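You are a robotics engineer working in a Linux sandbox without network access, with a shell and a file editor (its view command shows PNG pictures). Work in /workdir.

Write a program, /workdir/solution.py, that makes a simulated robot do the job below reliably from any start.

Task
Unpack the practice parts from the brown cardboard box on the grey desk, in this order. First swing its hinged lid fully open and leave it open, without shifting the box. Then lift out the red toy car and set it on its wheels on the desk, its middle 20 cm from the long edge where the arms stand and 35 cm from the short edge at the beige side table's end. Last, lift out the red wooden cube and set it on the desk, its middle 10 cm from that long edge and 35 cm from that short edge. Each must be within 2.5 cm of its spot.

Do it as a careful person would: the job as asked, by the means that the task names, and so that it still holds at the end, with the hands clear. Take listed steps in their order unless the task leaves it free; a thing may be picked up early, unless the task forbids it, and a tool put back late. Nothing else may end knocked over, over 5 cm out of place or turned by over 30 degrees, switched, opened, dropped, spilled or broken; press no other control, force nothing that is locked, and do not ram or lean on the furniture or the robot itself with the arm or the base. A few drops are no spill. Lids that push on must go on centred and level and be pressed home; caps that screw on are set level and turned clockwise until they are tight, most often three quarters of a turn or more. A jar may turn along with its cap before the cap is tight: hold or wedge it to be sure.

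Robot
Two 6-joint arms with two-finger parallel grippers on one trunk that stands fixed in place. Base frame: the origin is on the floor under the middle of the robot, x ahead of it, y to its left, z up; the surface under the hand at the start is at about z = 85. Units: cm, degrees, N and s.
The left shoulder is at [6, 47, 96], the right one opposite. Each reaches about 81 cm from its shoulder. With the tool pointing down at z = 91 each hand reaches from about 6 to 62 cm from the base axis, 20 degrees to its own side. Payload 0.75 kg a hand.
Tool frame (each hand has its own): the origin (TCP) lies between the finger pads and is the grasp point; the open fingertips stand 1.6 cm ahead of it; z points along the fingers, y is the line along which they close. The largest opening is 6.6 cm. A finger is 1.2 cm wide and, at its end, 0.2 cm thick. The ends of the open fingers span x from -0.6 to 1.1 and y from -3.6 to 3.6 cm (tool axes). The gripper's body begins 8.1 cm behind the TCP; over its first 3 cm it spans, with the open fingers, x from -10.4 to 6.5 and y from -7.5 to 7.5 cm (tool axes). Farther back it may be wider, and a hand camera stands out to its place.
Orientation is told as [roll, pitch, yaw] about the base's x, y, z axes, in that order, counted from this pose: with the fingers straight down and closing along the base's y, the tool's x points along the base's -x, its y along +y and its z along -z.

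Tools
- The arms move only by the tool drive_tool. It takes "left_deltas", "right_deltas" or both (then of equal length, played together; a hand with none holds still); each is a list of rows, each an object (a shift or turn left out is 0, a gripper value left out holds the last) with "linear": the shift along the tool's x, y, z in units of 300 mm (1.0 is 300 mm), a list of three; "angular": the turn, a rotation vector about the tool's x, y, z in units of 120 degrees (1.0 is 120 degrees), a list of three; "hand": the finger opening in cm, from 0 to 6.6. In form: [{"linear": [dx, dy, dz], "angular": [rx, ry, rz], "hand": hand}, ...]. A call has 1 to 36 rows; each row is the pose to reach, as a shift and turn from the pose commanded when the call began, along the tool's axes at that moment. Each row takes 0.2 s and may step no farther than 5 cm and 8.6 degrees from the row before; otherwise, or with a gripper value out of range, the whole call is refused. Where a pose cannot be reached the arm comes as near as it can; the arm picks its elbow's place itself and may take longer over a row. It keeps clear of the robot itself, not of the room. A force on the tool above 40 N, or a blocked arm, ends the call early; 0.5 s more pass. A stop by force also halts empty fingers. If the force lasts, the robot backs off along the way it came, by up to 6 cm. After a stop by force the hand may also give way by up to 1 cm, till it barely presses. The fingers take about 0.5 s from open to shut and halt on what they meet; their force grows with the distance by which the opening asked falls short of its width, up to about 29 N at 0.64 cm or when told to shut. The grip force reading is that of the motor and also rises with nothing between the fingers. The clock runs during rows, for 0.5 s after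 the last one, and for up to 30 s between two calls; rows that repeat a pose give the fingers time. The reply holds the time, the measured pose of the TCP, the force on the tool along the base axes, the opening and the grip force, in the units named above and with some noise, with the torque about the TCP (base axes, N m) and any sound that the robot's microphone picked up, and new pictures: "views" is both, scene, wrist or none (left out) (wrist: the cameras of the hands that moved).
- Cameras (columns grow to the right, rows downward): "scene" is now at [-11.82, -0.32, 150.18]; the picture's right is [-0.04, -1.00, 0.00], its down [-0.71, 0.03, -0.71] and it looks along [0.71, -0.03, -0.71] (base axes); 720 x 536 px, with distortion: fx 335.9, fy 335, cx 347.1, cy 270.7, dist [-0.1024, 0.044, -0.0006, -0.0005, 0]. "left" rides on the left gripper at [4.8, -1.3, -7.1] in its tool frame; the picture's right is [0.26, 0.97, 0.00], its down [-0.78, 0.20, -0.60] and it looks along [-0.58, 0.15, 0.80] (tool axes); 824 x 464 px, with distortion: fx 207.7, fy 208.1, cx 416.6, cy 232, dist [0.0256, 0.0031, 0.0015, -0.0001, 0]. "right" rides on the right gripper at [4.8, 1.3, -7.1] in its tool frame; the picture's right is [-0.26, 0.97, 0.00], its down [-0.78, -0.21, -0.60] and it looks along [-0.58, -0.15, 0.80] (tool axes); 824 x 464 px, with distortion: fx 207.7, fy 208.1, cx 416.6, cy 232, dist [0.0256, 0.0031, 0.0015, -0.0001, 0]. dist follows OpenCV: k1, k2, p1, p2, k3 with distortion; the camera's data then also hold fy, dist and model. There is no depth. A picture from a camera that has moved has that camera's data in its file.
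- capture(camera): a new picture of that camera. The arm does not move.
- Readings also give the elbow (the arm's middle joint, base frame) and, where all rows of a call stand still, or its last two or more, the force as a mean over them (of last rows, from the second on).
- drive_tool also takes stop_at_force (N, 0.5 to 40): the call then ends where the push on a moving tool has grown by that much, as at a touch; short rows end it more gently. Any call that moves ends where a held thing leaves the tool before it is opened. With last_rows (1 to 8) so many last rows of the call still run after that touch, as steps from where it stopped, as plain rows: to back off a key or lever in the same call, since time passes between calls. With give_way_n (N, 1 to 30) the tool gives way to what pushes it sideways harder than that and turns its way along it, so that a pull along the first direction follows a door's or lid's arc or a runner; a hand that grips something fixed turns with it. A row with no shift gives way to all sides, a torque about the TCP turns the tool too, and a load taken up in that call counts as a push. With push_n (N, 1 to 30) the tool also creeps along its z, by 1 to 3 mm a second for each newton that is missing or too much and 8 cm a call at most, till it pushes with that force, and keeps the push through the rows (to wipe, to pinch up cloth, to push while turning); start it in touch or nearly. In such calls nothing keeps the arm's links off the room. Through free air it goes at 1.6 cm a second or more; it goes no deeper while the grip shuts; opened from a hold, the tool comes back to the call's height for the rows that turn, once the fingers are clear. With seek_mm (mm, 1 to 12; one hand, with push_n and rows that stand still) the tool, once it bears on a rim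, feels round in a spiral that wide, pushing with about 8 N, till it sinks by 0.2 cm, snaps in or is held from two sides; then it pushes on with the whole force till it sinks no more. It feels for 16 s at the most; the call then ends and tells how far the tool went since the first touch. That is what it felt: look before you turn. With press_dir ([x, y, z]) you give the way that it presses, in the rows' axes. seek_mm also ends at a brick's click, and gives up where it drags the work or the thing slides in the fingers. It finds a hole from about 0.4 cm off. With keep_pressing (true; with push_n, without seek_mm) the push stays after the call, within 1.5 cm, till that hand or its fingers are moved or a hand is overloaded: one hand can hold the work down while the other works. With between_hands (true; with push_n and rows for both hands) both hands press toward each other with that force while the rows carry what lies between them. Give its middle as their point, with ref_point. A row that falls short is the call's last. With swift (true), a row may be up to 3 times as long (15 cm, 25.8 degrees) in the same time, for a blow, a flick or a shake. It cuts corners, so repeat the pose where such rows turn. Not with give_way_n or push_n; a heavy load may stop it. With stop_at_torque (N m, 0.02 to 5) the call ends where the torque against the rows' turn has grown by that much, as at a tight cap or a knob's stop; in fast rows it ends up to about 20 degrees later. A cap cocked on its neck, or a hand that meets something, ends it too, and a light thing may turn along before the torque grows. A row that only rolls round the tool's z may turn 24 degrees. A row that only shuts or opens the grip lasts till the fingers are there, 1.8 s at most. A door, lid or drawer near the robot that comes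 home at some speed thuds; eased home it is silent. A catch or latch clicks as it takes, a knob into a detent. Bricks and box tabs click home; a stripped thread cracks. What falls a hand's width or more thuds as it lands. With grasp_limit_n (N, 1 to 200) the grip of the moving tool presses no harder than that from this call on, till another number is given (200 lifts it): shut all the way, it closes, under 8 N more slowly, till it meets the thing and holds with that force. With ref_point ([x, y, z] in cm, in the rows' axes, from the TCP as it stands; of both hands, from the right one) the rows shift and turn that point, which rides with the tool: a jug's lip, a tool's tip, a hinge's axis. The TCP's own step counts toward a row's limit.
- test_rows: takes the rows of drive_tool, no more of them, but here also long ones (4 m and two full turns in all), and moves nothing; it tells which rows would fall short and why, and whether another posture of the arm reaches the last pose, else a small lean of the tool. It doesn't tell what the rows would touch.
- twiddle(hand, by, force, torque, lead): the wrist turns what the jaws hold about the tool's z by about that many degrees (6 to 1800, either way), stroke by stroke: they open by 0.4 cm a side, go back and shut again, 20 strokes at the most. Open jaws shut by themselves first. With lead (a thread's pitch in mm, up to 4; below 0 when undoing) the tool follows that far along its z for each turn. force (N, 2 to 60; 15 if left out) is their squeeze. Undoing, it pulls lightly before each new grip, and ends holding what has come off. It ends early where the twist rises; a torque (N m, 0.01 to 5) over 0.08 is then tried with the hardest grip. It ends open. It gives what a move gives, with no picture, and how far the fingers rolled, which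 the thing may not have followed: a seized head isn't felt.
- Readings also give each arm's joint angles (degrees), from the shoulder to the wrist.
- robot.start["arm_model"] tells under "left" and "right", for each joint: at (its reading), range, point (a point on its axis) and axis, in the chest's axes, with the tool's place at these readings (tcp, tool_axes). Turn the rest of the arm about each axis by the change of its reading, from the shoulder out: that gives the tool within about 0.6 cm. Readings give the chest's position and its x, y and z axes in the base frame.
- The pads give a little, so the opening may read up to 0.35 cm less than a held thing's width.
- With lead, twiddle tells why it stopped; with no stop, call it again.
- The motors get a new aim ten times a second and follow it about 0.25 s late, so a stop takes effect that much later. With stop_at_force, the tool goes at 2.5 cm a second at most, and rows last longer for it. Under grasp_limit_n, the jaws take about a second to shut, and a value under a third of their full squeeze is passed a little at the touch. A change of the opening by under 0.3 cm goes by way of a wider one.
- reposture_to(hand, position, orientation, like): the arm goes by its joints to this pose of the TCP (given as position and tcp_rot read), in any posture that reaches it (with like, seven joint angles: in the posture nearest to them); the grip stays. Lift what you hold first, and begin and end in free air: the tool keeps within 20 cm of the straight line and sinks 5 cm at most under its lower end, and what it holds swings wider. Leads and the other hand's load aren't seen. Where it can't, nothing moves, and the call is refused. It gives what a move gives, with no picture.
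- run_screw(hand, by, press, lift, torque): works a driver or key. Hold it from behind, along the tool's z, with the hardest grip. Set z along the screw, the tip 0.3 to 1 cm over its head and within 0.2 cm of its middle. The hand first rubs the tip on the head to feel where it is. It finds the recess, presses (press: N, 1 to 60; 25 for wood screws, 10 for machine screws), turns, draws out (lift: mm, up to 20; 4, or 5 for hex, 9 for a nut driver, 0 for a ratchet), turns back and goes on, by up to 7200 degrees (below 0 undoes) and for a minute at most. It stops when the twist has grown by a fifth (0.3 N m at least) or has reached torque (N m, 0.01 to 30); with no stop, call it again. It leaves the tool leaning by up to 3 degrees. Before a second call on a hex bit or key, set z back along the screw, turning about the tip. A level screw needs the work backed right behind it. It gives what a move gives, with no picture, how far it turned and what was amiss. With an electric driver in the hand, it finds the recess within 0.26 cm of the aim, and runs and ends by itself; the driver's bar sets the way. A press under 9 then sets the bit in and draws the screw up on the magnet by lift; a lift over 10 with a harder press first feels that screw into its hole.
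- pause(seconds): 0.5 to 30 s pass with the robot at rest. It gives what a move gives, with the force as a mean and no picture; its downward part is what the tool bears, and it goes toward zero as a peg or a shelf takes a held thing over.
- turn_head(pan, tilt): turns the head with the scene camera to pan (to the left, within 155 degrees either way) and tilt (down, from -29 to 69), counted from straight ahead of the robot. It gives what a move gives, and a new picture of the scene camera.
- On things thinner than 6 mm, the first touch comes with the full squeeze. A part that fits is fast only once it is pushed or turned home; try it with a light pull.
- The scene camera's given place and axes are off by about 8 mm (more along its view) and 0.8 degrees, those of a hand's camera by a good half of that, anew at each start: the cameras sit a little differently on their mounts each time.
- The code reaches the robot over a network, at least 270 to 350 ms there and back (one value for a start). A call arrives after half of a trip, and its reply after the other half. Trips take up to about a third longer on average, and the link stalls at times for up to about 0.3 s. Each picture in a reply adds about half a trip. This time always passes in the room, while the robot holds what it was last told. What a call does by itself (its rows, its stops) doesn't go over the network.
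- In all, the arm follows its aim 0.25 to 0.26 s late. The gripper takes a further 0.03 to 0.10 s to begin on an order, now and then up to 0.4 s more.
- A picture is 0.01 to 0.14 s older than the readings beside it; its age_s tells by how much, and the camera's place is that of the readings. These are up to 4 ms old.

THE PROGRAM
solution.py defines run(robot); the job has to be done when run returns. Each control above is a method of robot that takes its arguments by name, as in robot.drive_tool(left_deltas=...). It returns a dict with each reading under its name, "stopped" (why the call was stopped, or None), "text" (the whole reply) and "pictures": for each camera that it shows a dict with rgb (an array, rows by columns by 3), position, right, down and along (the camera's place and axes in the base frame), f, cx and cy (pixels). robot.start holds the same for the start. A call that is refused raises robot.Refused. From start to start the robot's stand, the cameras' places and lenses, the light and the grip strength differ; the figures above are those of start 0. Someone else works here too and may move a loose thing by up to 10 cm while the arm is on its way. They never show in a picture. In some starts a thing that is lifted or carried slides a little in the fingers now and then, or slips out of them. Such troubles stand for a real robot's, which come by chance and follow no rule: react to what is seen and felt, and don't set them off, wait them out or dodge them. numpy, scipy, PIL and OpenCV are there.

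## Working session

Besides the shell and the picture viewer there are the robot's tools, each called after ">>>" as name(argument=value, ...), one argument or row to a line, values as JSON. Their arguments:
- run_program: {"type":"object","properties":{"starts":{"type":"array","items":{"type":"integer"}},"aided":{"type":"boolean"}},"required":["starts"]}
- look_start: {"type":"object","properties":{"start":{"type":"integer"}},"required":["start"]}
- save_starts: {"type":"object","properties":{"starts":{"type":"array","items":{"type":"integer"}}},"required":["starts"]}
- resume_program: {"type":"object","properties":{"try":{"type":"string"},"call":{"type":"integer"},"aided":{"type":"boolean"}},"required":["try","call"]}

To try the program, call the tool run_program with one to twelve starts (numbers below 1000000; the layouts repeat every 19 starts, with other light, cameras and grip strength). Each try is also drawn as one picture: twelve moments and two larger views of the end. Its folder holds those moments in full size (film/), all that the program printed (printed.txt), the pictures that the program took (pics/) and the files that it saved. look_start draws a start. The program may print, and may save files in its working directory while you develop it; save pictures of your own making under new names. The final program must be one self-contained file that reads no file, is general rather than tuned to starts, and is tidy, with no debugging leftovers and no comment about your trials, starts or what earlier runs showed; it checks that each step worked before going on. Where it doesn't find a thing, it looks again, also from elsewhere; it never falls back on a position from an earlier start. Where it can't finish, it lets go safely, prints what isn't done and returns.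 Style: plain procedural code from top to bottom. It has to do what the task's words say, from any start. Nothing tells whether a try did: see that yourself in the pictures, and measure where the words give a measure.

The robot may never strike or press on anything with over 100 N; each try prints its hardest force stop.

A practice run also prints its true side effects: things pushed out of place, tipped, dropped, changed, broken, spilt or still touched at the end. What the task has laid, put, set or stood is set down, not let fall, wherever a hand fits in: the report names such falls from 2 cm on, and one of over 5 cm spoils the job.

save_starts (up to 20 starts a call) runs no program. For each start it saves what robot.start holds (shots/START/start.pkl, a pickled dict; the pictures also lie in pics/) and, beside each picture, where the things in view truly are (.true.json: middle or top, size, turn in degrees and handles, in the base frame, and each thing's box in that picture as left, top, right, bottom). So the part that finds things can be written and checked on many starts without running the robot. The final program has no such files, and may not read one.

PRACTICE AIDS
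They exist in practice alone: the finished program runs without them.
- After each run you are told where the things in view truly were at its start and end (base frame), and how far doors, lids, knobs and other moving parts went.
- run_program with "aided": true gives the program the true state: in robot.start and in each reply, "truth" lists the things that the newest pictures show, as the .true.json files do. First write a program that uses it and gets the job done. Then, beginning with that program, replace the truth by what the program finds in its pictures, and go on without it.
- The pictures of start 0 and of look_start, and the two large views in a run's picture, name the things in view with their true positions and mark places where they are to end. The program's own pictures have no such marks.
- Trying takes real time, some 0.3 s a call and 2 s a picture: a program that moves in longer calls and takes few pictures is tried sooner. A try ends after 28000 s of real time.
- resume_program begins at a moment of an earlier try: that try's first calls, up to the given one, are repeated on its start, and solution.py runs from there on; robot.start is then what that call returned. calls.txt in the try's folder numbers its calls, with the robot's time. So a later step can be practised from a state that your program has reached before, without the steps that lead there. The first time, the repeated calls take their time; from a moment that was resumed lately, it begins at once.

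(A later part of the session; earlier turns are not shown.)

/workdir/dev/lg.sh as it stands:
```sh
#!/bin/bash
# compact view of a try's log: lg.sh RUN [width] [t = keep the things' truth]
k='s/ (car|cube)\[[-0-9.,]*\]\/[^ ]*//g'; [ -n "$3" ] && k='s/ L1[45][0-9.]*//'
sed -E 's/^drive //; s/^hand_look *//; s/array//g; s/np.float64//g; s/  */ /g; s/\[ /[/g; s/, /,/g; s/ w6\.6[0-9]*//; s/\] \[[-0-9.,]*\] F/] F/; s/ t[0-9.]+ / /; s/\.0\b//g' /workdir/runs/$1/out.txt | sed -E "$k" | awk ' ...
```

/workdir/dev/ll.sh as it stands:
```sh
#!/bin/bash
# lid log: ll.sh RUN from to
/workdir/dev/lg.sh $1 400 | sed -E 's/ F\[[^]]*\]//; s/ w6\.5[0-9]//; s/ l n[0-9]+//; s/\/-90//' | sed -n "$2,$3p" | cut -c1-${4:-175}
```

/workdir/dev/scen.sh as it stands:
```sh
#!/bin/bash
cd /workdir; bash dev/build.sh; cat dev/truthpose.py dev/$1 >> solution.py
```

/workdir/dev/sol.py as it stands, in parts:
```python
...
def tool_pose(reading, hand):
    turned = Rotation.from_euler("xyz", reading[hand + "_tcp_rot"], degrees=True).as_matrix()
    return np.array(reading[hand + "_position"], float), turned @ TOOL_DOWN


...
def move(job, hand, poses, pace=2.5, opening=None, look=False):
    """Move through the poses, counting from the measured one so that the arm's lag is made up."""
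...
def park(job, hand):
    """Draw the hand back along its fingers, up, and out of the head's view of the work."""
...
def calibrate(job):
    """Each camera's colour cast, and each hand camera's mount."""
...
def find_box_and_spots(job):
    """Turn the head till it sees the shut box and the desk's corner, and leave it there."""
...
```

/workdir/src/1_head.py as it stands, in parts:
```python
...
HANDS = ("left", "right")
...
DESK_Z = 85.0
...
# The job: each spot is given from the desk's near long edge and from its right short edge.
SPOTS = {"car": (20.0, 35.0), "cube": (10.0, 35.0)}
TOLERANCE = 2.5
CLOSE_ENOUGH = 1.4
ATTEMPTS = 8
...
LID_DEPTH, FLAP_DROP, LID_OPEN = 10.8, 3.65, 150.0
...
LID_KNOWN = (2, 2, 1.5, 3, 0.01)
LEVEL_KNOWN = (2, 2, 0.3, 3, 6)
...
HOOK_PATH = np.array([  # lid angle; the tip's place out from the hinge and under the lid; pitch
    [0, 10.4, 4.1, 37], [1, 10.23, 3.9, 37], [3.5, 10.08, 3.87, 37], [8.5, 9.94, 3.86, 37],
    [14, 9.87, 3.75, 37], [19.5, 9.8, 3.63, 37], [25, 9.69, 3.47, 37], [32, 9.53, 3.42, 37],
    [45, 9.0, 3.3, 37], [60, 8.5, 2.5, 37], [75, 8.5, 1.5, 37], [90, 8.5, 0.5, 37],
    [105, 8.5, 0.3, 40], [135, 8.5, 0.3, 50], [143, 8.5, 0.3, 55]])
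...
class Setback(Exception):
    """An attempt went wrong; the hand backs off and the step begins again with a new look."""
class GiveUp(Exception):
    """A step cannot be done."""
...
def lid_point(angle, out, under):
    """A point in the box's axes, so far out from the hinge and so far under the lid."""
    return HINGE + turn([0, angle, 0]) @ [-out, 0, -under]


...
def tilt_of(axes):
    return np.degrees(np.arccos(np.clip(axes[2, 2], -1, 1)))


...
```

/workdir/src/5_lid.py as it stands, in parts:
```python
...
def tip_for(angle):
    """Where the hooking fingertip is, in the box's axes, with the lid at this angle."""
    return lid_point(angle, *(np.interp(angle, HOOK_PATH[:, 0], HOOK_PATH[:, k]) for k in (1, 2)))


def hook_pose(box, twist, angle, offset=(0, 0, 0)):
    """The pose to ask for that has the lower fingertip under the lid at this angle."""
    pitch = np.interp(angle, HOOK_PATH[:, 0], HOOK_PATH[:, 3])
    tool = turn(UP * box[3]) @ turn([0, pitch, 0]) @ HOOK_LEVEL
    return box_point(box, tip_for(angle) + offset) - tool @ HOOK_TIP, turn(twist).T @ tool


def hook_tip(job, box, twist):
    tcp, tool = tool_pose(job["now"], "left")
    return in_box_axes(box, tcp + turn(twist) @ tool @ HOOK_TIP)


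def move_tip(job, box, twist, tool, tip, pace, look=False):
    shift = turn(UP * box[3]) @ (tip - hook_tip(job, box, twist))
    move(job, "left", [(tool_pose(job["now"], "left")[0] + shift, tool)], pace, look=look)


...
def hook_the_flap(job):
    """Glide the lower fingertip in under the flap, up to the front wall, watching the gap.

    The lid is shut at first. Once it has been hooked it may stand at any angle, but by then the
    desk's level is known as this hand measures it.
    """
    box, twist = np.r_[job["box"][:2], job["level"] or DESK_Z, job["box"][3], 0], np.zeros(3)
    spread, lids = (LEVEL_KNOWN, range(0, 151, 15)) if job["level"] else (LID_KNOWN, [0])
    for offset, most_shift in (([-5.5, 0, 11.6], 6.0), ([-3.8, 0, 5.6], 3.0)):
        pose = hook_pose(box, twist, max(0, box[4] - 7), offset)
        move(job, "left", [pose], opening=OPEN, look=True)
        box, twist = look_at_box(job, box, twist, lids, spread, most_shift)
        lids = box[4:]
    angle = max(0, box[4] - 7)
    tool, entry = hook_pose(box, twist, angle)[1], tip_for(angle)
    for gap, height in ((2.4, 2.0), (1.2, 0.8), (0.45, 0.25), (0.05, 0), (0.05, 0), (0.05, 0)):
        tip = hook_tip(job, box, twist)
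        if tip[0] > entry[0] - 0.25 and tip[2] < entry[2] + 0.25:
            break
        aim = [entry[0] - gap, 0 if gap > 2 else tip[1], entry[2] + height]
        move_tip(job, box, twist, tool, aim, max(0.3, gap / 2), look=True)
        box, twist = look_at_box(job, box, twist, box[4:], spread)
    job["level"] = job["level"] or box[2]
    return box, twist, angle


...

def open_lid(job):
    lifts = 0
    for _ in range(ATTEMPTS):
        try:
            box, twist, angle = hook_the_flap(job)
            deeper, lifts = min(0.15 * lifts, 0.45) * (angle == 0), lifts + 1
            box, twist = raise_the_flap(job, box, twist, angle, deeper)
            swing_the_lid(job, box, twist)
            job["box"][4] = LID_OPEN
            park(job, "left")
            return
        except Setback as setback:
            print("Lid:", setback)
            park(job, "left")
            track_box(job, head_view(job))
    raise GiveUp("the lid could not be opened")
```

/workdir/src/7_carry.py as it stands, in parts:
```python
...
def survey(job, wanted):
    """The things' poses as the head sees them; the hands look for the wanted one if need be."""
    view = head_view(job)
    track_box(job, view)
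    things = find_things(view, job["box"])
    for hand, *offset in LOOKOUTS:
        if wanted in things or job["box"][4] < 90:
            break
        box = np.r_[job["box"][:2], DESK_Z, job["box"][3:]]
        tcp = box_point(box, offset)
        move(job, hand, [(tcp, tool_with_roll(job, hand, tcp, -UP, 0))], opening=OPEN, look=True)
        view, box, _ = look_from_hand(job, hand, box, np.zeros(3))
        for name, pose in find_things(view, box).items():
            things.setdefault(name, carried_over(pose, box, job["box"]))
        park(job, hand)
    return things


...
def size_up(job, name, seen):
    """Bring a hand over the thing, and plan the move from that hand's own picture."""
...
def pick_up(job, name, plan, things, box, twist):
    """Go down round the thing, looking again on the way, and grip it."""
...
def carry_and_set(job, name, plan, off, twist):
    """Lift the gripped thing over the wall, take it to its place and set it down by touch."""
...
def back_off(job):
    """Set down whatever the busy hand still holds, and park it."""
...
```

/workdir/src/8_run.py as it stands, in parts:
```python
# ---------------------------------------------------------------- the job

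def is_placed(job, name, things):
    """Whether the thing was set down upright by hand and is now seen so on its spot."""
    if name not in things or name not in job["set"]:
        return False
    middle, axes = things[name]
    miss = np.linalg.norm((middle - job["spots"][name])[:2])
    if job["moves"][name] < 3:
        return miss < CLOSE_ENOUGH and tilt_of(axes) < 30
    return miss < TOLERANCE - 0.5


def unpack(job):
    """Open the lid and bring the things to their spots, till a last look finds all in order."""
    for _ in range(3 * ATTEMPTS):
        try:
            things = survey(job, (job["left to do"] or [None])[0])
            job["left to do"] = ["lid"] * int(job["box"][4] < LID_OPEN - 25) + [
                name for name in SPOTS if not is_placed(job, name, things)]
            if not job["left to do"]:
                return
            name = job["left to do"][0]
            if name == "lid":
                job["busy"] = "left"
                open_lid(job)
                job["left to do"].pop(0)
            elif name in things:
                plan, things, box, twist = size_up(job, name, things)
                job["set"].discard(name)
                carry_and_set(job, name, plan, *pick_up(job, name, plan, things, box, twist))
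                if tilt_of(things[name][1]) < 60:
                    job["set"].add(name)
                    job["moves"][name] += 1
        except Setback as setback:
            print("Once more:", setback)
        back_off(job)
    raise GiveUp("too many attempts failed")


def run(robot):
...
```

>>> run_program(
  starts=[19,20,21,23],
  aided=true,
)

```text
start 19: the program ran to its end; ended at 335 s after 98 calls; force stops 0; side effects: none; picture: runs/020_start19/film.png
truly, at the start (base frame, cm): mailer box lid middle [39.4, 15.0, 89.3], turned to -0.0 degrees (shut 0.0, open 150.0); grey desk front strip top [38.5, 25.0, 85.0], turned -90.0 degrees; cardboard mailer box middle [40.5, 15.0, 87.2], turned -90.0 degrees; pendant reset key middle [65.2, 6.6, 89.7], slid to -0.0 (shut 0.0, open 0.2)
truly, at the end (base frame, cm): mailer box lid middle [48.2, 14.6, 95.8], turned to 79.9 degrees (shut 0.0, open 150.0); toy car middle [44.3, 8.8, 87.0], turned -92.0 degrees; grey desk front strip top [38.5, 25.0, 85.0], turned -90.0 degrees; wooden cube middle [44.5, 21.7, 87.4], turned -91.0 degrees; cardboard mailer box middle [44.5, 14.7, 87.2], turned -91.0 degrees; toy car wheel middle [44.3, 11.4, 86.1], turned to -9.6 degrees (shut 0.0, open 360.0); toy car wheel middle [44.2, 6.1, 86.1], turned to -2.3 degrees (shut 0.0, open 360.0)
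truly, parts that move: mailer box lid turns from 0 (shut) to 150 (open) degrees: -0 at the start, -0 to 80.3 on the way, 79.9 at the end; pendant reset key slides from 0 (shut) to 2 (open) mm: -0 at the start, -0 to -0 on the way, -0 at the end; toy car wheel turns from 0 (shut) to 360 (open) degrees: 0.4 at the start, 0.4 to 0.4 on the way, 0.4 at the end; toy car wheel turns from 0 (shut) to 360 (open) degrees: 0.8 at the start, 0.8 to 0.8 on the way, 0.8 at the end; toy car wheel turns from 0 (shut) to 360 (open) degrees: 0.4 at the start, 0.4 to 0.4 on the way, 0.4 at the end; toy car wheel turns from 0 (shut) to 360 (open) degrees: 1.1 at the start, 1.1 to 1.1 on the way, 1.1 at the end; toy car wheel turns from 0 (shut) to 360 (open) degrees: 0.3 at the start, 0.3 to 0.3 on the way, 0.3 at the end; toy car wheel turns from 0 (shut) to 360 (open) degrees: 1.2 at the start, 1.2 to 1.2 on the way, 1.2 at the end
Lid: forced 8.5
Lid: forced 19.5
Lid: forced 40
Lid: forced 80
Lid: the flap slipped off the finger
Lid: the flap slipped off the finger
Lid: the flap slipped off the finger
Lid: the box is not where it was
Not done: lid, car, cube (the lid could not be opened).

start 20: the program ran to its end; ended at 360 s after 110 calls; force stops 0; side effects: mailer was pushed out of place; picture: runs/020_start20/film.png
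truly, at the start (base frame, cm): mailer box lid middle [34.4, 10.0, 89.3], turned to -0.0 degrees (shut 0.0, open 150.0); grey desk front strip top [33.5, 20.0, 85.0], turned -90.0 degrees; cardboard mailer box middle [35.5, 10.0, 87.2], turned -90.0 degrees; pendant reset key middle [60.2, 1.6, 89.7], slid to -0.0 (shut 0.0, open 0.2)
truly, at the end (base frame, cm): mailer box lid middle [52.3, 9.2, 93.1], turned to 150.0 degrees (shut 0.0, open 150.0); toy car middle [41.5, 3.8, 87.0], turned -94.0 degrees; grey desk front strip top [33.5, 20.0, 85.0], turned -90.0 degrees; wooden cube middle [42.1, 16.7, 87.4], turned -92.0 degrees; cardboard mailer box middle [41.9, 9.7, 87.2], turned -93.0 degrees; board eraser middle [56.0, 61.5, 86.5], turned -6.0 degrees; toy car wheel middle [41.7, 6.5, 86.1], turned to -13.3 degrees (shut 0.0, open 360.0)
truly, parts that move: mailer box lid turns from 0 (shut) to 150 (open) degrees: -0 at the start, -0 to 150 on the way, 150 at the end; pendant reset key slides from 0 (shut) to 2 (open) mm: -0 at the start, -0 to -0 on the way, -0 at the end; toy car wheel turns from 0 (shut) to 360 (open) degrees: -0.2 at the start, -13.3 to -0.2 on the way, -13.3 at the end; pendant teach switch turns from 0 (shut) to 70 (open) degrees: 0 at the start, 0 to 0 on the way, 0 at the end; toy car wheel turns from 0 (shut) to 360 (open) degrees: -5.9 at the start, -5.9 to -5.9 on the way, -5.9 at the end; toy car wheel turns from 0 (shut) to 360 (open) degrees: -4.7 at the start, -4.7 to -4.7 on the way, -4.7 at the end; emergency stop button slides from 0 (shut) to 4 (open) mm: 0 at the start, 0 to 0 on the way, 0 at the end; toy car wheel turns from 0 (shut) to 360 (open) degrees: -6.2 at the start, -6.2 to -6.2 on the way, -6.2 at the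 end
Lid: forced 8.5
Lid: forced 19.5
Lid: forced 40
Lid: forced 80
Lid: the flap slipped off the finger
Lid: forced 132
Lid: the flap slipped off the finger
Lid: the flap slipped off the finger
Not done: lid, car, cube (the lid could not be opened).

start 21: the program ran to its end; ended at 234 s after 69 calls; force stops 0; side effects: mailer was pushed out of place; picture: runs/020_start21/film.png
truly, at the start (base frame, cm): mailer box lid middle [34.4, 15.0, 89.3], turned to -0.0 degrees (shut 0.0, open 150.0); grey desk front strip top [33.5, 25.0, 85.0], turned -90.0 degrees; cardboard mailer box middle [35.5, 15.0, 87.2], turned -90.0 degrees; pendant reset key middle [60.2, 6.6, 89.7], slid to -0.0 (shut 0.0, open 0.2)
truly, at the end (base frame, cm): mailer box lid middle [32.9, 20.9, 93.1], turned to 150.0 degrees (shut 0.0, open 150.0); toy car middle [23.0, 14.8, 87.0], turned -85.0 degrees; wooden cube middle [21.3, 27.0, 87.4], turned -84.0 degrees; cardboard mailer box middle [22.5, 20.0, 87.2], turned -85.0 degrees; toy car wheel middle [22.7, 17.5, 86.1], turned to -69.2 degrees (shut 0.0, open 360.0); toy car wheel middle [23.2, 12.2, 86.1], turned to -68.5 degrees (shut 0.0, open 360.0); board eraser middle [56.0, 66.5, 86.5], turned -6.0 degrees
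truly, parts that move: mailer box lid turns from 0 (shut) to 150 (open) degrees: -0 at the start, -0 to 150 on the way, 150 at the end; pendant reset key slides from 0 (shut) to 2 (open) mm: -0 at the start, -0 to -0 on the way, -0 at the end; toy car wheel turns from 0 (shut) to 360 (open) degrees: 0 at the start, 0 to 0 on the way, 0 at the end; toy car wheel turns from 0 (shut) to 360 (open) degrees: 0.4 at the start, 0.4 to 0.4 on the way, 0.4 at the end; toy car wheel turns from 0 (shut) to 360 (open) degrees: 0.1 at the start, 0.1 to 0.1 on the way, 0.1 at the end; toy car wheel turns from 0 (shut) to 360 (open) degrees: -0.5 at the start, -0.5 to -0.5 on the way, -0.5 at the end; toy car wheel turns from 0 (shut) to 360 (open) degrees: -0.2 at the start, -0.2 to -0.2 on the way, -0.2 at the end; toy car wheel turns from 0 (shut) to 360 (open) degrees: -0.2 at the start, -68.2 to -0.2 on the way, -68.2 at the end
Lid: forced 3.5
Lid: forced 14
Lid: forced 25
Lid: forced 56
Lid: forced 110
Done: the lid is open, and the car and the cube are on their spots.

start 23: the program ran to its end; ended at 377 s after 117 calls; force stops 0; side effects: mailer was pushed out of place; picture: runs/020_start23/film.png
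truly, at the start (base frame, cm): mailer box lid middle [34.4, 10.0, 89.3], turned to -0.0 degrees (shut 0.0, open 150.0); grey desk front strip top [33.5, 20.0, 85.0], turned -90.0 degrees; cardboard mailer box middle [35.5, 10.0, 87.2], turned -90.0 degrees; pendant reset key middle [60.2, 1.6, 89.7], slid to -0.0 (shut 0.0, open 0.2); teach pendant middle [64.9, 3.7, 88.1], turned -89.0 degrees
truly, at the end (base frame, cm): mailer box lid middle [30.0, 13.4, 95.6], turned to 111.1 degrees (shut 0.0, open 150.0); toy car middle [22.5, 7.1, 87.0], turned -93.0 degrees; wooden cube middle [23.2, 20.8, 87.4], turned -92.0 degrees; cardboard mailer box middle [22.8, 13.7, 87.2], turned -93.0 degrees; toy car wheel middle [22.7, 9.8, 86.1], turned to 39.4 degrees (shut 0.0, open 360.0); board eraser middle [56.0, 61.5, 86.5], turned -6.0 degrees; toy car wheel middle [22.4, 4.5, 86.1], turned to 41.8 degrees (shut 0.0, open 360.0)
truly, parts that move: mailer box lid turns from 0 (shut) to 150 (open) degrees: -0 at the start, -0 to 111.1 on the way, 111.1 at the end; pendant reset key slides from 0 (shut) to 2 (open) mm: -0 at the start, -0 to -0 on the way, -0 at the end; toy car wheel turns from 0 (shut) to 360 (open) degrees: 2 at the start, -1.9 to 39.5 on the way, 39.5 at the end; pendant teach switch turns from 0 (shut) to 70 (open) degrees: 0 at the start, 0 to 0 on the way, 0 at the end; toy car wheel turns from 0 (shut) to 360 (open) degrees: 38.6 at the start, 38.6 to 38.6 on the way, 38.6 at the end; toy car wheel turns from 0 (shut) to 360 (open) degrees: 39.5 at the start, 39.5 to 39.5 on the way, 39.5 at the end; toy car wheel turns from 0 (shut) to 360 (open) degrees: 37.8 at the start, 37.8 to 37.8 on the way, 37.8 at the end; toy car wheel turns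 from 0 (shut) to 360 (open) degrees: 39.3 at the start, 39.3 to 39.3 on the way, 39.3 at the end
Lid: forced 8.5
Lid: forced 19.5
Lid: forced 40
Lid: the flap slipped off the finger
Lid: the flap slipped off the finger
Lid: the flap slipped off the finger
Lid: the flap slipped off the finger
Lid: the flap slipped off the finger
Not done: lid, car, cube (the lid could not be opened).
```

```bash
cd /workdir; grep -c "" runs/020_start*/out.txt; dev/ll.sh 020_start21 1 80 200
```

```text
runs/020_start19/out.txt:233
runs/020_start20/out.txt:255
runs/020_start21/out.txt:165
runs/020_start23/out.txt:263

find_box_and_spots [35.74 15.57 85.25 -0.78 0.] {'car': ([40.92,-9.32,85.25]),'cube': ([30.92,-9.26,85.25])}
#0 r n12 [28.34,-37.61,107.53] L-0 B[35.5,15]
#1 [25.65,15.24,101.26] L-0 B[35.5,15] box[34.53 13.81 84.66 -0.17 -0.] sh1.00 tip[-4.28 1.84 12.96]
#2 [26.23,13.52,94.46] L-0 B[35.5,15] box[34.44 14.27 84.69 -0.36 0.] sh0.99 tip[-3.58 -0.41 6.12]
#3 [27.37,13.93,90.82] L-0 B[35.5,15] box[34.34 14.67 84.75 -0.35 0.] sh0.99 tip[-2.38 -0.45 2.42]
#4 [28.56,13.98,89.9] L-0 B[35.5,15] box[34.36 14.76 84.74 -0.42 0.] sh1.00 tip[-1.22 -0.47 1.51]
#5 [29.19,13.97,89.03] L-0 B[35.5,15] box[34.33 15.07 84.67 -0.51 0.] sh0.95 tip[-0.55 -0.79 0.71]
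#6 [29.66,14.14,88.81] L-0 B[35.5,15] box[34.35 15.06 84.72 -0.46 0.] sh0.96 tip[-0.08 -0.59 0.44]
#7 [29.92,14.43,88.67] L-0 B[35.5,15]
#8 [29.83,14.2,88.97] L-0 B[35.5,15]
#9 [26.99,13.7,89.39] L-0 B[35.5,15]
#10 [27.54,40.41,108.03] L-0 B[35.5,15]
#11 r n1 [28.16,-37.8,107.53] L-0 B[35.5,15]
track_box [35.73 15.58 85.25 -0.69 0.]
#12 [25.9,15.83,100.35] L-0 B[35.5,15] box[34.61 13.58 84.68 0.13 -0.23] sh1.00 tip[-4.09 2.79 12.03] box[34.48 13.9 84.57 -0.09 1.11] sh1.00 tip[-4.01 2.45 12.15] box[34.58 16.01 84.63 -0.6 23.38] sh
#13 [26.22,13.26,94.68] L-0 B[35.5,15] box[34.49 14.37 84.58 -0.4 0.81] sh1.00 tip[-3.72 -0.75 6.46]
#14 [27.68,13.29,91.16] L-0 B[35.5,15] box[34.43 14.58 84.51 -0.38 1.07] sh0.99 tip[-2.16 -1.05 3.]
#15 [28.62,13.55,89.41] L-0 B[35.5,15] box[34.4 14.95 84.56 -0.54 0.29] sh0.95 tip[-1.19 -1.09 1.2]
#16 [29.39,13.72,88.87] L-0 B[35.5,15] box[34.42 14.71 84.52 -0.33 0.78] sh0.96 tip[-0.48 -0.66 0.71]
#17 [29.76,13.64,88.72] L-0 B[35.5,15] box[34.48 14.71 84.5 -0.39 1.06] sh0.91 tip[-0.16 -0.74 0.58]
#18 [29.87,13.73,88.72] L-0 B[35.5,15]
#19 [29.97,13.67,88.75] L-0 B[35.6,15]
#20 [30.04,13.69,89.9] L3.7 B[35.8,15]
#21 [29.95,13.69,91.7] L12.8 B[36,15]
#22 [27.25,13.3,92.12] L13 B[36,15]
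#23 [27.37,40.41,107.85] L13 B[36,15]
#24 r n1 [28.13,-37.83,107.68] L13 B[36,15]
track_box [36.21 15.63 85.25 -0.94 0.]
#25 [26.3,15.67,100.43] L13 B[36,15] box[35.11 13.76 84.83 -0.13 12.61] sh1.00 tip[-4.21 2.42 11.96] box[35.02 14.13 84.72 -0.46 13.67] sh1.00 tip[-4.16 2.01 12.09] box[34.9 14.51 84.61 -0.77 14.85] s
#26 [26.75,13.37,96.43] L13 B[36,15] box[35.01 14.5 84.94 -0.67 12.55] sh1.00 tip[-3.63 -0.89 7.84]
#27 [28.06,14.02,92.38] L13 B[36,15] box[34.85 14.85 84.94 -0.7 12.19] sh0.97 tip[-2.2 -0.57 3.79]
#28 [29.24,14.08,91.13] L13 B[36,15] box[34.8 14.88 85.03 -0.59 11.64] sh0.96 tip[-0.94 -0.5 2.45]
#29 [29.73,14.02,90.62] L13 B[36,15] box[34.8 15.1 85.08 -0.64 11.23] sh0.96 tip[-0.41 -0.8 1.87]
#30 [30.09,14.16,90.54] L13 B[36,15] box[34.79 15.09 85.06 -0.58 11.37] sh0.95 tip[-0.06 -0.65 1.82]
#31 [30.18,14.24,90.51] L13 B[36,15]
#32 [30.06,14.47,91.17] L13 B[36,15]
#33 [30.09,14.03,93.06] L20 B[36,15]
#34 [30.22,14.12,94.33] L26.4 B[36,15]
#35 [27.61,13.81,94.81] L26.8 B[36,15]
#36 [27.39,40.26,107.93] L26.8 B[36,15]
#37 r n1 [28.12,-37.84,107.72] L26.8 B[36,15]
track_box [36.3 15.63 85.25 -0.93 0.]
#38 [26.34,15.81,100.43] L26.8 B[36,15] box[34.93 14.69 84.72 -0.57 -0.06] sh0.81 tip[-4.03 1.58 12.09] box[35.02 14.78 84.86 -1.08 27.14] sh0.99 tip[-4.1 1.45 11.95] box[35. 14.73 84.8 -1.05 27.42] s
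#39 [26.39,14.28,99.1] L26.8 B[36,15] box[35.07 14.56 84.89 -0.81 26.79] sh0.98 tip[-4.09 -0.08 10.55]
#40 [28.05,14.19,95.27] L26.8 B[36,15] box[35.38 13.41 84.57 -0.18 27.12] sh0.98 tip[-2.66 1.05 7.03]
#41 [29.55,14.16,93.37] L26.8 B[36,15] box[35.3 13.8 84.48 -0.51 27.56] sh0.98 tip[-1.12 0.66 5.23]
#42 [30.14,14.26,92.91] L26.8 B[36,15] box[35.29 13.64 84.45 -0.5 27.61] sh0.90 tip[-0.51 0.92 4.8]
#43 [30.59,14.52,92.65] L26.7 B[36.1,15] box[35.37 13.83 84.4 -0.66 27.87] sh0.93 tip[-0.19 1.02 4.6]
#44 [30.88,14.51,92.78] L26.4 B[36.3,15]/-91
#45 [31.3,14.43,94.21] L27.9 B[36.4,15]/-91 box[35.62 13.55 84.4 -0.67 29.12] sh1.00 tip[0.24 1.27 6.17] box[35.63 13.57 84.45 -0.67 28.87] sh1.00 tip[0.24 1.25 6.12] box[35.32 13.92 84.85 -0.56 -2.4]
#46 [34.28,13.37,98.3] L53.6 B[36.4,14.9]/-91
#47 [27.88,40.12,108.15] L149.9 B[22.5,20]/-85
#48 r n1 [28.11,-37.84,107.73] L149.9 B[22.5,20]/-85
track_box [22.81 20.6 85.25 4.99 150.54]
#49 [13.06,19.72,100.45] L149.9 B[22.5,20]/-85 box[21.24 20.91 84.65 2.9 0.96] sh0.88 tip[-3.55 -0.11 12.17] box[21.25 22.2 84.58 2.96 10.02] sh0.75 tip[-3.63 -1.41 12.24] box[21.43 21.05 84.62 3.45 2
#50 [30.91,19.81,103.4] L149.9 B[22.5,20]/-85 box[22.43 18.9 84.7 5.47 147.7] sh0.98 tip[11.98 0.49 15.45]
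#51 [33.48,19.09,100.73] L149.9 B[22.5,20]/-85 box[22.27 18.59 84.66 5.63 147.46] sh0.96 tip[14.72 -0.3 12.77]
#52 [34.33,19.17,98.95] L149.9 B[22.5,20]/-85 box[22.25 17.85 84.59 5.7 148.52] sh1.00 tip[15.67 0.43 11.06]
#53 [34.99,19.49,98] L149.9 B[22.5,20]/-85 box[22.33 17.17 84.57 5.79 148.99] sh1.00 tip[16.3 1.35 10.16]
#54 [35.42,19.32,98.08] L149.9 B[22.5,20]/-85 box[22.38 16.88 84.56 5.84 148.53] sh1.00 tip[16.7 1.37 10.23]
#55 [28.42,39.69,107.73] L149.9 B[22.5,20]/-85
#56 r n1 [28.14,-37.82,107.72] L149.9 B[22.5,20]/-85
track_box [21.9 20.66 85.25 0.99 104.68]
#57 [12.14,20.91,100.6] L149.9 B[22.5,20]/-85 box[21.14 21.16 84.65 0.44 1.56] sh0.86 tip[-4.25 0.5 12.32] box[21.25 22.17 84.57 0.81 9.61] sh0.77 tip[-4.36 -0.48 12.4] box[21.34 21.25 84.6 1.17 26.68
#58 [30.75,18.88,103.19] L149.9 B[22.5,20]/-85 box[22.34 18.65 84.56 3.81 148.54] sh0.94 tip[11.81 0.07 15.4]
#59 [33.46,18.45,100.59] L149.9 B[22.5,20]/-85 box[22.28 18.28 84.52 3.84 148.87] sh1.00 tip[14.65 -0.29 12.78]
#60 [34.43,18.55,98.63] L149.9 B[22.5,20]/-85 box[22.3 17.47 84.45 3.98 149.66] sh1.00 tip[15.67 0.56 10.89]
#61 [35.09,18.85,97.99] L149.9 B[22.5,20]/-85 box[22.4 16.84 84.44 4.03 149.26] sh1.00 tip[16.24 1.44 10.29]
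#62 [35.7,18.8,97.75] L149.9 B[22.5,20]/-85 box[22.41 16.67 84.45 4.04 149.33] sh1.00 tip[16.86 1.48 10.03]
#63 [36.31,17.45,97.31] L150 B[22.5,20]/-85
#64 [36.81,17.24,96.5] L150 B[22.7,20]/-85
#65 [34.65,16.86,98.77] L150 B[22.5,20]/-85 box[22.4 16.72 84.34 4.13 149.79] sh1.00 tip[15.89 -0.36 11.07]
#66 [27.84,40.26,108.12] L150 B[22.5,20]/-85
#67 r n1 [28.14,-37.82,107.72] L150 B[22.5,20]/-85
cpu 78.405872717
```

```bash
cd /workdir; for r in 19 20 23; do echo == $r; python3 - <<E
import re
L=open('runs/020_start$r/out.txt').read().split('\n')
out=[];cur=None
for l in L:
    if l.startswith('drive'):
        m=re.search(r'#(\d+).*?(L[-\d.]+)',l); b=re.search(r'B(\[.*?\])',l)
        cur=[m.group(1) if m else '?', m.group(2) if m else '', b.group(1) if b else '', []]; out.append(cur)
    elif l.startswith('hand_look'):
        v=re.search(r'box\[(.*?)\].*sh([\d.]+)',l); x=[float(a) for a in v.group(1).split()]
        cur[3].append((round(x[4]),float(v.group(2)),round(x[2],1)))
    elif l.startswith('track_box'): cur[3].append(l[9:])
for c in out:
    if int(c[0])>30 and (len(c[3])!=1 or isinstance(c[3][0],str)) and c[3]: print(c[0],c[1],c[2],' '.join(f"{a[0]}:{a[1]}" if not isinstance(a,str) else a for a in c[3]))
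E
done
```

```text
== 19
35 L30.0 [41.8, 14.8] 32:0.96 31:0.97 1:0.72
38 L44.9 [41.8, 14.8]  [40.63 15.78 86.38  0.15 -0.  ]
39 L44.9 [41.8, 14.8] -2:0.59 5:0.39 30:0.54 45:0.88 45:0.88 73:0.23 87:0.25 106:0.34 122:0.33 140:0.28 150:0.27
47 L80.3 [41.8, 14.8]  [40.56 15.58 86.38 -0.31 78.99]
48 L80.3 [41.8, 14.8] -1:0.87 3:0.81 28:0.6 70:0.7 73:0.7 78:0.7 80:0.71 96:0.63 135:0.62 145:0.66 146:0.66
60 L80.1 [42.7, 14.7] 28:0.6 5:0.73 2:0.77
62 L80.1 [42.7, 14.7]  [41.45 15.55 86.38  0.49 79.15]
63 L80.1 [42.7, 14.7] 0:0.83 2:0.78 28:0.56 70:0.8 75:0.72 77:0.73 79:0.74 98:0.61 137:0.6 147:0.65 149:0.66
75 L80.0 [43.5, 14.7] 27:0.59 3:0.81 1:0.79
77 L80.0 [43.5, 14.7]  [42.29 15.48 86.38 -0.17 78.72]
78 L80.0 [43.5, 14.7] -2:0.79 2:0.72 28:0.52 67:0.68 76:0.67 78:0.74 80:0.71 92:0.63 143:0.62 145:0.57 147:0.6
90 L79.9 [44.5, 14.7] 28:0.64 4:0.74 1:0.86
92 L79.9 [44.5, 14.7]  [43.2  15.54 86.38 -0.79 78.73]
93 L79.9 [44.5, 14.7] -2:0.76 6:0.66 30:0.26 68:0.79 76:0.74 76:0.75 78:0.78 97:0.64 138:0.57 147:0.67 147:0.66
96 L79.9 [44.5, 14.7]  [43.19 15.56 86.38 -0.8  78.76]
== 20
38 L30.4 [36.9, 9.9] 32:0.97 32:0.97 -2:0.72
41 L45.2 [36.9, 9.8]  [38.91  8.88 85.48 -1.5   0.  ]
42 L45.2 [36.9, 9.8] -5:0.58 28:0.6 34:0.62 45:0.98 63:0.22 73:0.35 80:0.37 101:0.4 130:0.36 146:0.36 147:0.35
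50 L76.9 [36.9, 9.8]  [38.85  9.03 85.48 -1.54 75.7 ]
51 L76.9 [36.9, 9.8] -4:0.9 3:0.83 29:0.68 72:0.88 78:0.77 79:0.77 79:0.77 94:0.56 117:0.51 147:0.55 149:0.65
63 L76.8 [37.9, 9.8] 27:0.68 3:0.85 1:0.85
65 L76.8 [37.9, 9.8]  [39.89  9.04 85.48 -1.5  75.36]
66 L76.8 [37.9, 9.8] -3:0.8 3:0.71 28:0.56 57:0.45 77:0.89 78:0.73 79:0.72 95:0.51 115:0.48 149:0.59 158:0.62
74 L137.7 [37.9, 9.9]  [ 39.9    9.09  85.48  -1.57 155.93]
75 L137.7 [37.9, 9.9] -2:0.94 -3:0.93 27:0.69 44:0.38 75:0.64 86:0.6 88:0.59 101:0.69 136:0.89 139:0.85 141:0.81
89 L144.1 [39.9, 9.8] 27:0.68 1:0.99 0:0.99
91 L144.1 [39.9, 9.8]  [ 41.87   9.05  85.48  -1.6  150.  ]
92 L144.1 [39.9, 9.8] -2:0.93 -1:0.96 22:0.65 43:0.36 75:0.6 82:0.59 89:0.63 112:0.62 143:0.88 144:0.88 147:0.81
106 L150.0 [41.9, 9.7] 27:0.69 1:0.99 0:0.99
108 L150.0 [41.9, 9.7]  [ 43.89   8.91  85.48  -2.05 150.  ]
== 23
36 L31.0 [36.4, 9.9] 32:1.0 32:0.98 1:0.77
39 L110.3 [22.2, 13.6]  [ 22.51  13.39  85.75  -2.52 108.99]
40 L110.3 [22.2, 13.6] -2:0.95 2:0.82 29:0.63 45:0.37 89:0.65 94:0.66 105:0.77 106:0.77 108:0.75 120:0.69 133:0.7
52 L110.9 [22.8, 13.7] 24:0.66 1:0.9 0:0.88
54 L110.9 [22.8, 13.7]  [ 22.41  13.3   85.75  -0.22 117.43]
55 L110.9 [22.8, 13.7] -3:0.91 -1:0.9 28:0.57 45:0.38 82:0.6 85:0.65 97:0.67 98:0.65 107:0.6 137:0.67 138:0.63
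68 L111.1 [22.8, 13.7] 18:0.63 1:0.9 0:0.92
70 L111.1 [22.8, 13.7]  [ 22.38  13.28  85.75  -0.43 118.7 ]
71 L111.1 [22.8, 13.7] -2:0.9 -3:0.92 28:0.59 45:0.38 81:0.64 83:0.62 97:0.63 106:0.76 113:0.68 129:0.58 139:0.68
83 L111.1 [22.8, 13.7] 28:0.7 3:0.89 2:0.92
85 L111.1 [22.8, 13.7]  [ 22.36  13.35  85.75  -0.66 118.54]
86 L111.1 [22.8, 13.7] -2:0.82 -2:0.82 29:0.58 45:0.38 82:0.67 82:0.66 88:0.67 104:0.79 113:0.69 138:0.71 139:0.72
98 L111.1 [22.8, 13.7] 18:0.7 5:0.86 4:0.86
100 L111.1 [22.8, 13.7]  [ 22.21  13.43  85.75  -2.12 120.03]
101 L111.1 [22.8, 13.7] -2:0.81 -2:0.8 30:0.45 46:0.19 81:0.63 84:0.64 100:0.62 100:0.66 110:0.71 138:0.73 139:0.73
113 L111.1 [22.8, 13.7] 16:0.74 5:0.86 0:0.93
115 L111.1 [22.8, 13.7]  [ 22.28  13.39  85.75  -1.44 118.81]
```

```bash
cd /workdir; python3 - <<'E'
def sub(f,a,b):
    s=open(f).read(); assert s.count(a)==1,(f,a,s.count(a)); open(f,'w').write(s.replace(a,b))
sub('src/5_lid.py','''    The lid is shut at first. Once it has been hooked it may stand at any angle, but by then the
    desk's level is known as this hand measures it.
    """
    box, twist = np.r_[job["box"][:2], job["level"] or DESK_Z, job["box"][3], 0], np.zeros(3)
    spread, lids = (LEVEL_KNOWN, range(0, 151, 15)) if job["level"] else (LID_KNOWN, [0])
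''','''    The lid is shut at first. Once it has been hooked it may stand at any angle, but by then the
    desk's level is known to this hand. The head tells a wide angle, and the hand a small one.
    """
    lid = job["box"][4] * (job["box"][4] > 55)
    box, twist = np.r_[job["box"][:2], job["level"] or DESK_Z, job["box"][3], lid], np.zeros(3)
    spread = LEVEL_KNOWN if job["level"] else LID_KNOWN
    lids = range(0, 61, 15) if job["level"] and not lid else [lid]
''')
s=open('src/5_lid.py').read()
s=s[:s.index('def open_lid(job):')]+'''def unhook(job, box, twist):
    """Take the fingertip out from under the lid, round the flap's edge."""
    tip, tool = hook_tip(job, box, twist), tool_pose(job["now"], "left")[1]
    angle = min(range(int(LID_OPEN)), key=lambda angle: np.linalg.norm(tip_for(angle) - tip))
    for out, under in ((LID_DEPTH - 0.4, FLAP_DROP + 1.2), (LID_DEPTH + 2.5, FLAP_DROP + 2.2)):
        x, _, z = lid_point(angle, out, under)
        move_tip(job, box, twist, tool, [x, tip[1], max(z, 0.8)], 1.0)


def open_lid(job):
    """Hook the flap, a little deeper each time that it has slipped, and swing the lid open."""
    job["busy"] = "left"
    box, twist, angle = hook_the_flap(job)
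    deeper = min(0.15 * job["moves"]["lid"], 0.45) * (angle == 0)
    job["moves"]["lid"] += 1
    try:
        box, twist = raise_the_flap(job, box, twist, angle, deeper)
        swing_the_lid(job, box, twist)
    except Setback:
        unhook(job, box, twist)
        raise
    job["box"][4] = LID_OPEN
    job["handled"].add("lid")


'''
open('src/5_lid.py','w').write(s)
open('src/8_run.py','w').write('''# ---------------------------------------------------------------- the job

def move_thing(job, name, seen):
    """Pick a thing up and set it down; it counts as handled if it was set down upright."""
    plan, things, box, twist = size_up(job, name, seen)
    job["handled"].discard(name)
    off, twist = pick_up(job, name, plan, things, box, twist)
    carry_and_set(job, name, plan, off, twist)
    if tilt_of(things[name][1]) < 60:
        job["handled"].add(name)
        job["moves"][name] += 1


def is_done(job, step, things):
    """Whether a hand has finished the step and the newest look agrees."""
    if step not in job["handled"]:
        return False
    if step == "lid":
        return job["box"][4] > LID_OPEN - 25
    if step not in things:
        return False
    middle, axes = things[step]
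    miss = np.linalg.norm((middle - job["spots"][step])[:2])
    if job["moves"][step] < 3:
        return miss < CLOSE_ENOUGH and tilt_of(axes) < 30
    return miss < TOLERANCE - 0.5


def unpack(job):
    """Look, and take the first step that is not done, till a look finds all in order."""
    tries = dict.fromkeys(STEPS, 0)
    while tries[job["to do"][0]] <= ATTEMPTS:
        try:
            things = survey(job, job["to do"][0])
            job["to do"] = [step for step in STEPS if not is_done(job, step, things)]
            if not job["to do"]:
                return
            step = job["to do"][0]
            if tries[step] == ATTEMPTS:
                break
            if step == "lid":
                open_lid(job)
            elif step in things:
                move_thing(job, step, things)
        except Setback as setback:
            print("Once more:", setback)
        tries[job["to do"][0]] += 1
        back_off(job)
    raise GiveUp(f"too many attempts with the {job['to do'][0]} failed")


def run(robot):
    chest, axes = np.array(robot.start["chest position"]), np.array(robot.start["chest axes"])
    job = {"robot": robot, "now": robot.start, "busy": "left", "held": None, "level": None,
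           "to do": STEPS, "handled": set(), "moves": dict.fromkeys(STEPS, 0),
           "shoulder": {hand: chest + robot.start["arm_model"][hand]["point"][1] @ axes
                        for hand in HANDS}}
    try:
        calibrate(job)
        find_box_and_spots(job)
        park(job, "right")
        unpack(job)
        print("Done: the lid is open, and the car and the cube are on their spots.")
    except (GiveUp, Setback, robot.Refused) as trouble:
        back_off(job)
        print(f"Not done: {', '.join(job['to do'])} ({trouble}).")
''')
sub('src/1_head.py','''SPOTS = {"car"''','''STEPS = ("lid", "car", "cube")
SPOTS = {"car"''')
sub('src/7_carry.py','''        if wanted in things or job["box"][4] < 90:''','''        if wanted not in SPOTS or wanted in things or job["box"][4] < 90:''')
E
cat > dev/scenL.py <<'E'

# ---- scenario: the lid is left ajar at several angles
_stops = []
_rf, _sw = raise_the_flap, swing_the_lid
def raise_the_flap(job, box, twist, start, deeper):
    if _stops and _stops[0] < 32:
        stop = _stops.pop(0)
        offset = np.array([0, hook_tip(job, box, twist)[1], 0]); tool = tool_pose(job["now"], "left")[1]
        for angle in [a for a in HOOK_PATH[:, 0] if start < a <= stop]:
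            move_tip(job, box, twist, tool, tip_for(angle) + offset, 0.5)
        raise Setback(f'forced {stop}')
    return _rf(job, box, twist, start, deeper)
def swing_the_lid(job, box, twist):
    if _stops:
        stop = _stops.pop(0)
        angles = np.arange(stop, box[4] + 3, -8)[::-1]
        move(job, "left", [hook_pose(box, twist, angle) for angle in angles], 1.0)
        raise Setback(f'forced {stop}')
    return _sw(job, box, twist)
_up = unpack
STEPS = ('lid',)
def unpack(job):
    k = int(job['now']['left_position'][0] * 100) % 2
    _stops[:] = [[14, 25, 56, 95, 120], [8.5, 40, 68, 85, 132]][k]
    _up(job)
E
bash dev/scen.sh scenL.py; python3 -c "import solution"
```

```text
(no output)
```

>>> run_program(
  starts=[19,20,21,22],
  aided=true,
)

```text
start 19: the program ran to its end; ended at 210 s after 65 calls; force stops 0; side effects: none; picture: runs/021_start19/film.png
truly, at the start (base frame, cm): mailer box lid middle [39.4, 15.0, 89.3], turned to -0.0 degrees (shut 0.0, open 150.0); grey desk front strip top [38.5, 25.0, 85.0], turned -90.0 degrees; cardboard mailer box middle [40.5, 15.0, 87.2], turned -90.0 degrees; pendant reset key middle [65.2, 6.6, 89.7], slid to -0.0 (shut 0.0, open 0.2)
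truly, at the end (base frame, cm): mailer box lid middle [43.5, 14.7, 95.1], turned to 63.3 degrees (shut 0.0, open 150.0); toy car middle [41.4, 8.6, 87.0], turned -90.0 degrees; grey desk front strip top [38.5, 25.0, 85.0], turned -90.0 degrees; wooden cube middle [39.1, 17.8, 87.4], turned -90.0 degrees; cardboard mailer box middle [41.4, 14.7, 87.2], turned -90.0 degrees; toy car wheel middle [41.4, 11.3, 86.1], turned to -0.5 degrees (shut 0.0, open 360.0); toy car wheel middle [41.4, 6.0, 86.1], turned to 0.0 degrees (shut 0.0, open 360.0)
truly, parts that move: mailer box lid turns from 0 (shut) to 150 (open) degrees: -0 at the start, -0 to 63.3 on the way, 63.3 at the end; pendant reset key slides from 0 (shut) to 2 (open) mm: -0 at the start, -0 to -0 on the way, -0 at the end; toy car wheel turns from 0 (shut) to 360 (open) degrees: 3.4 at the start, 0 to 3.4 on the way, 0 at the end; pendant teach switch turns from 0 (shut) to 70 (open) degrees: 0 at the start, 0 to 0 on the way, 0 at the end; toy car wheel turns from 0 (shut) to 360 (open) degrees: -0.5 at the start, -0.5 to -0.5 on the way, -0.5 at the end; toy car wheel turns from 0 (shut) to 360 (open) degrees: 0 at the start, 0 to 0 on the way, 0 at the end; emergency stop button slides from 0 (shut) to 4 (open) mm: 0 at the start, 0 to 0 on the way, 0 at the end
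Once more: forced 8.5
Once more: forced 40
Once more: forced 68
Once more: the box is not where it was
Once more: the box is not where it was
Once more: the box is not where it was
Once more: the box is not where it was
Once more: the box is not where it was
Not done: lid (too many attempts with the lid failed).

start 20: the program ran to its end; ended at 223 s after 78 calls; force stops 0; side effects: none; picture: runs/021_start20/film.png
truly, at the start (base frame, cm): mailer box lid middle [34.4, 10.0, 89.3], turned to -0.0 degrees (shut 0.0, open 150.0); grey desk front strip top [33.5, 20.0, 85.0], turned -90.0 degrees; cardboard mailer box middle [35.5, 10.0, 87.2], turned -90.0 degrees; pendant reset key middle [60.2, 1.6, 89.7], slid to -0.0 (shut 0.0, open 0.2)
truly, at the end (base frame, cm): mailer box lid middle [46.7, 9.8, 93.1], turned to 150.0 degrees (shut 0.0, open 150.0); toy car middle [36.2, 3.9, 87.0], turned -91.0 degrees; grey desk front strip top [33.5, 20.0, 85.0], turned -90.0 degrees; wooden cube middle [36.3, 16.8, 87.4], turned -90.0 degrees; cardboard mailer box middle [36.2, 9.9, 87.2], turned -90.0 degrees; board eraser middle [56.0, 61.5, 86.5], turned -6.0 degrees; toy car wheel middle [36.2, 6.5, 86.1], turned to -4.1 degrees (shut 0.0, open 360.0)
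truly, parts that move: mailer box lid turns from 0 (shut) to 150 (open) degrees: -0 at the start, -0 to 150 on the way, 150 at the end; pendant reset key slides from 0 (shut) to 2 (open) mm: -0 at the start, -0 to -0 on the way, -0 at the end; toy car wheel turns from 0 (shut) to 360 (open) degrees: 0.2 at the start, -4.1 to 0.2 on the way, -4.1 at the end; toy car wheel turns from 0 (shut) to 360 (open) degrees: -4.1 at the start, -4.1 to -4.1 on the way, -4.1 at the end; toy car wheel turns from 0 (shut) to 360 (open) degrees: -3.4 at the start, -3.4 to -3.4 on the way, -3.4 at the end; pendant teach switch turns from 0 (shut) to 70 (open) degrees: 0 at the start, 0 to 0 on the way, 0 at the end; emergency stop button slides from 0 (shut) to 4 (open) mm: 0 at the start, 0 to 0 on the way, 0 at the end; laptop space bar slides from 0 (shut) to 2 (open) mm: -0 at the start, -0 to -0 on the way, -0 at the end
Once more: forced 8.5
Once more: forced 40
Once more: forced 68
Once more: forced 85
Once more: forced 132
Done: the lid is open, and the car and the cube are on their spots.

start 21: the program ran to its end; ended at 228 s after 78 calls; force stops 0; side effects: none; picture: runs/021_start21/film.png
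truly, at the start (base frame, cm): mailer box lid middle [34.4, 15.0, 89.3], turned to -0.0 degrees (shut 0.0, open 150.0); grey desk front strip top [33.5, 25.0, 85.0], turned -90.0 degrees; cardboard mailer box middle [35.5, 15.0, 87.2], turned -90.0 degrees; pendant reset key middle [60.2, 6.6, 89.7], slid to -0.0 (shut 0.0, open 0.2)
truly, at the end (base frame, cm): mailer box lid middle [46.8, 14.9, 93.1], turned to 150.0 degrees (shut 0.0, open 150.0); toy car middle [36.4, 8.9, 87.0], turned -90.0 degrees; grey desk front strip top [33.5, 25.0, 85.0], turned -90.0 degrees; wooden cube middle [36.4, 21.9, 87.4], turned -90.0 degrees; cardboard mailer box middle [36.4, 14.9, 87.2], turned -90.0 degrees; toy car wheel middle [36.4, 11.5, 86.1], turned to -2.3 degrees (shut 0.0, open 360.0); toy car wheel middle [36.4, 6.2, 86.1], turned to -1.0 degrees (shut 0.0, open 360.0); board eraser middle [56.0, 66.5, 86.5], turned -6.0 degrees
truly, parts that move: mailer box lid turns from 0 (shut) to 150 (open) degrees: -0 at the start, -0 to 150 on the way, 150 at the end; pendant reset key slides from 0 (shut) to 2 (open) mm: -0 at the start, -0 to -0 on the way, -0 at the end; toy car wheel turns from 0 (shut) to 360 (open) degrees: 2.5 at the start, -0.4 to 2.5 on the way, -0.4 at the end; toy car wheel turns from 0 (shut) to 360 (open) degrees: 2.3 at the start, 2.3 to 2.3 on the way, 2.3 at the end; toy car wheel turns from 0 (shut) to 360 (open) degrees: 2.5 at the start, 2.5 to 2.5 on the way, 2.5 at the end; toy car wheel turns from 0 (shut) to 360 (open) degrees: 2.5 at the start, 2.5 to 2.5 on the way, 2.5 at the end; toy car wheel turns from 0 (shut) to 360 (open) degrees: 2.9 at the start, 2.9 to 2.9 on the way, 2.9 at the end; toy car wheel turns from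 0 (shut) to 360 (open) degrees: 0.3 at the start, -1.6 to 0.3 on the way, -1.6 at the end
Once more: forced 14
Once more: forced 25
Once more: forced 56
Once more: forced 95
Once more: forced 120
Done: the lid is open, and the car and the cube are on their spots.

start 22: the program ran to its end; ended at 217 s after 78 calls; force stops 0; side effects: none; picture: runs/021_start22/film.png
truly, at the start (base frame, cm): mailer box lid middle [39.4, 15.0, 89.3], turned to -0.0 degrees (shut 0.0, open 150.0); grey desk front strip top [38.5, 25.0, 85.0], turned -90.0 degrees; cardboard mailer box middle [40.5, 15.0, 87.2], turned -90.0 degrees; pendant reset key middle [65.2, 6.6, 89.7], slid to -0.0 (shut 0.0, open 0.2)
truly, at the end (base frame, cm): mailer box lid middle [51.1, 14.8, 93.1], turned to 150.0 degrees (shut 0.0, open 150.0); toy car middle [40.7, 8.8, 87.0], turned -90.0 degrees; grey desk front strip top [38.5, 25.0, 85.0], turned -90.0 degrees; wooden cube middle [40.7, 21.8, 87.4], turned -90.0 degrees; cardboard mailer box middle [40.7, 14.8, 87.2], turned -90.0 degrees; toy car wheel middle [40.7, 11.5, 86.1], turned to -4.1 degrees (shut 0.0, open 360.0); toy car wheel middle [40.7, 6.2, 86.1], turned to -3.8 degrees (shut 0.0, open 360.0)
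truly, parts that move: mailer box lid turns from 0 (shut) to 150 (open) degrees: -0 at the start, -0 to 150 on the way, 150 at the end; pendant reset key slides from 0 (shut) to 2 (open) mm: -0 at the start, -0 to -0 on the way, -0 at the end; toy car wheel turns from 0 (shut) to 360 (open) degrees: 0.7 at the start, -3.8 to 0.7 on the way, -3.8 at the end; toy car wheel turns from 0 (shut) to 360 (open) degrees: -4.1 at the start, -4.1 to -4.1 on the way, -4.1 at the end; toy car wheel turns from 0 (shut) to 360 (open) degrees: -3.8 at the start, -3.8 to -3.8 on the way, -3.8 at the end; pendant teach switch turns from 0 (shut) to 70 (open) degrees: 0 at the start, 0 to 0 on the way, 0 at the end; emergency stop button slides from 0 (shut) to 4 (open) mm: 0 at the start, 0 to 0 on the way, 0 at the end; toy car wheel turns from 0 (shut) to 360 (open) degrees: -4.1 at the start, -4.1 to -4.1 on the way, -4.1 at the end
Once more: forced 8.5
Once more: forced 40
Once more: forced 68
Once more: forced 85
Once more: forced 132
Done: the lid is open, and the car and the cube are on their spots.
```

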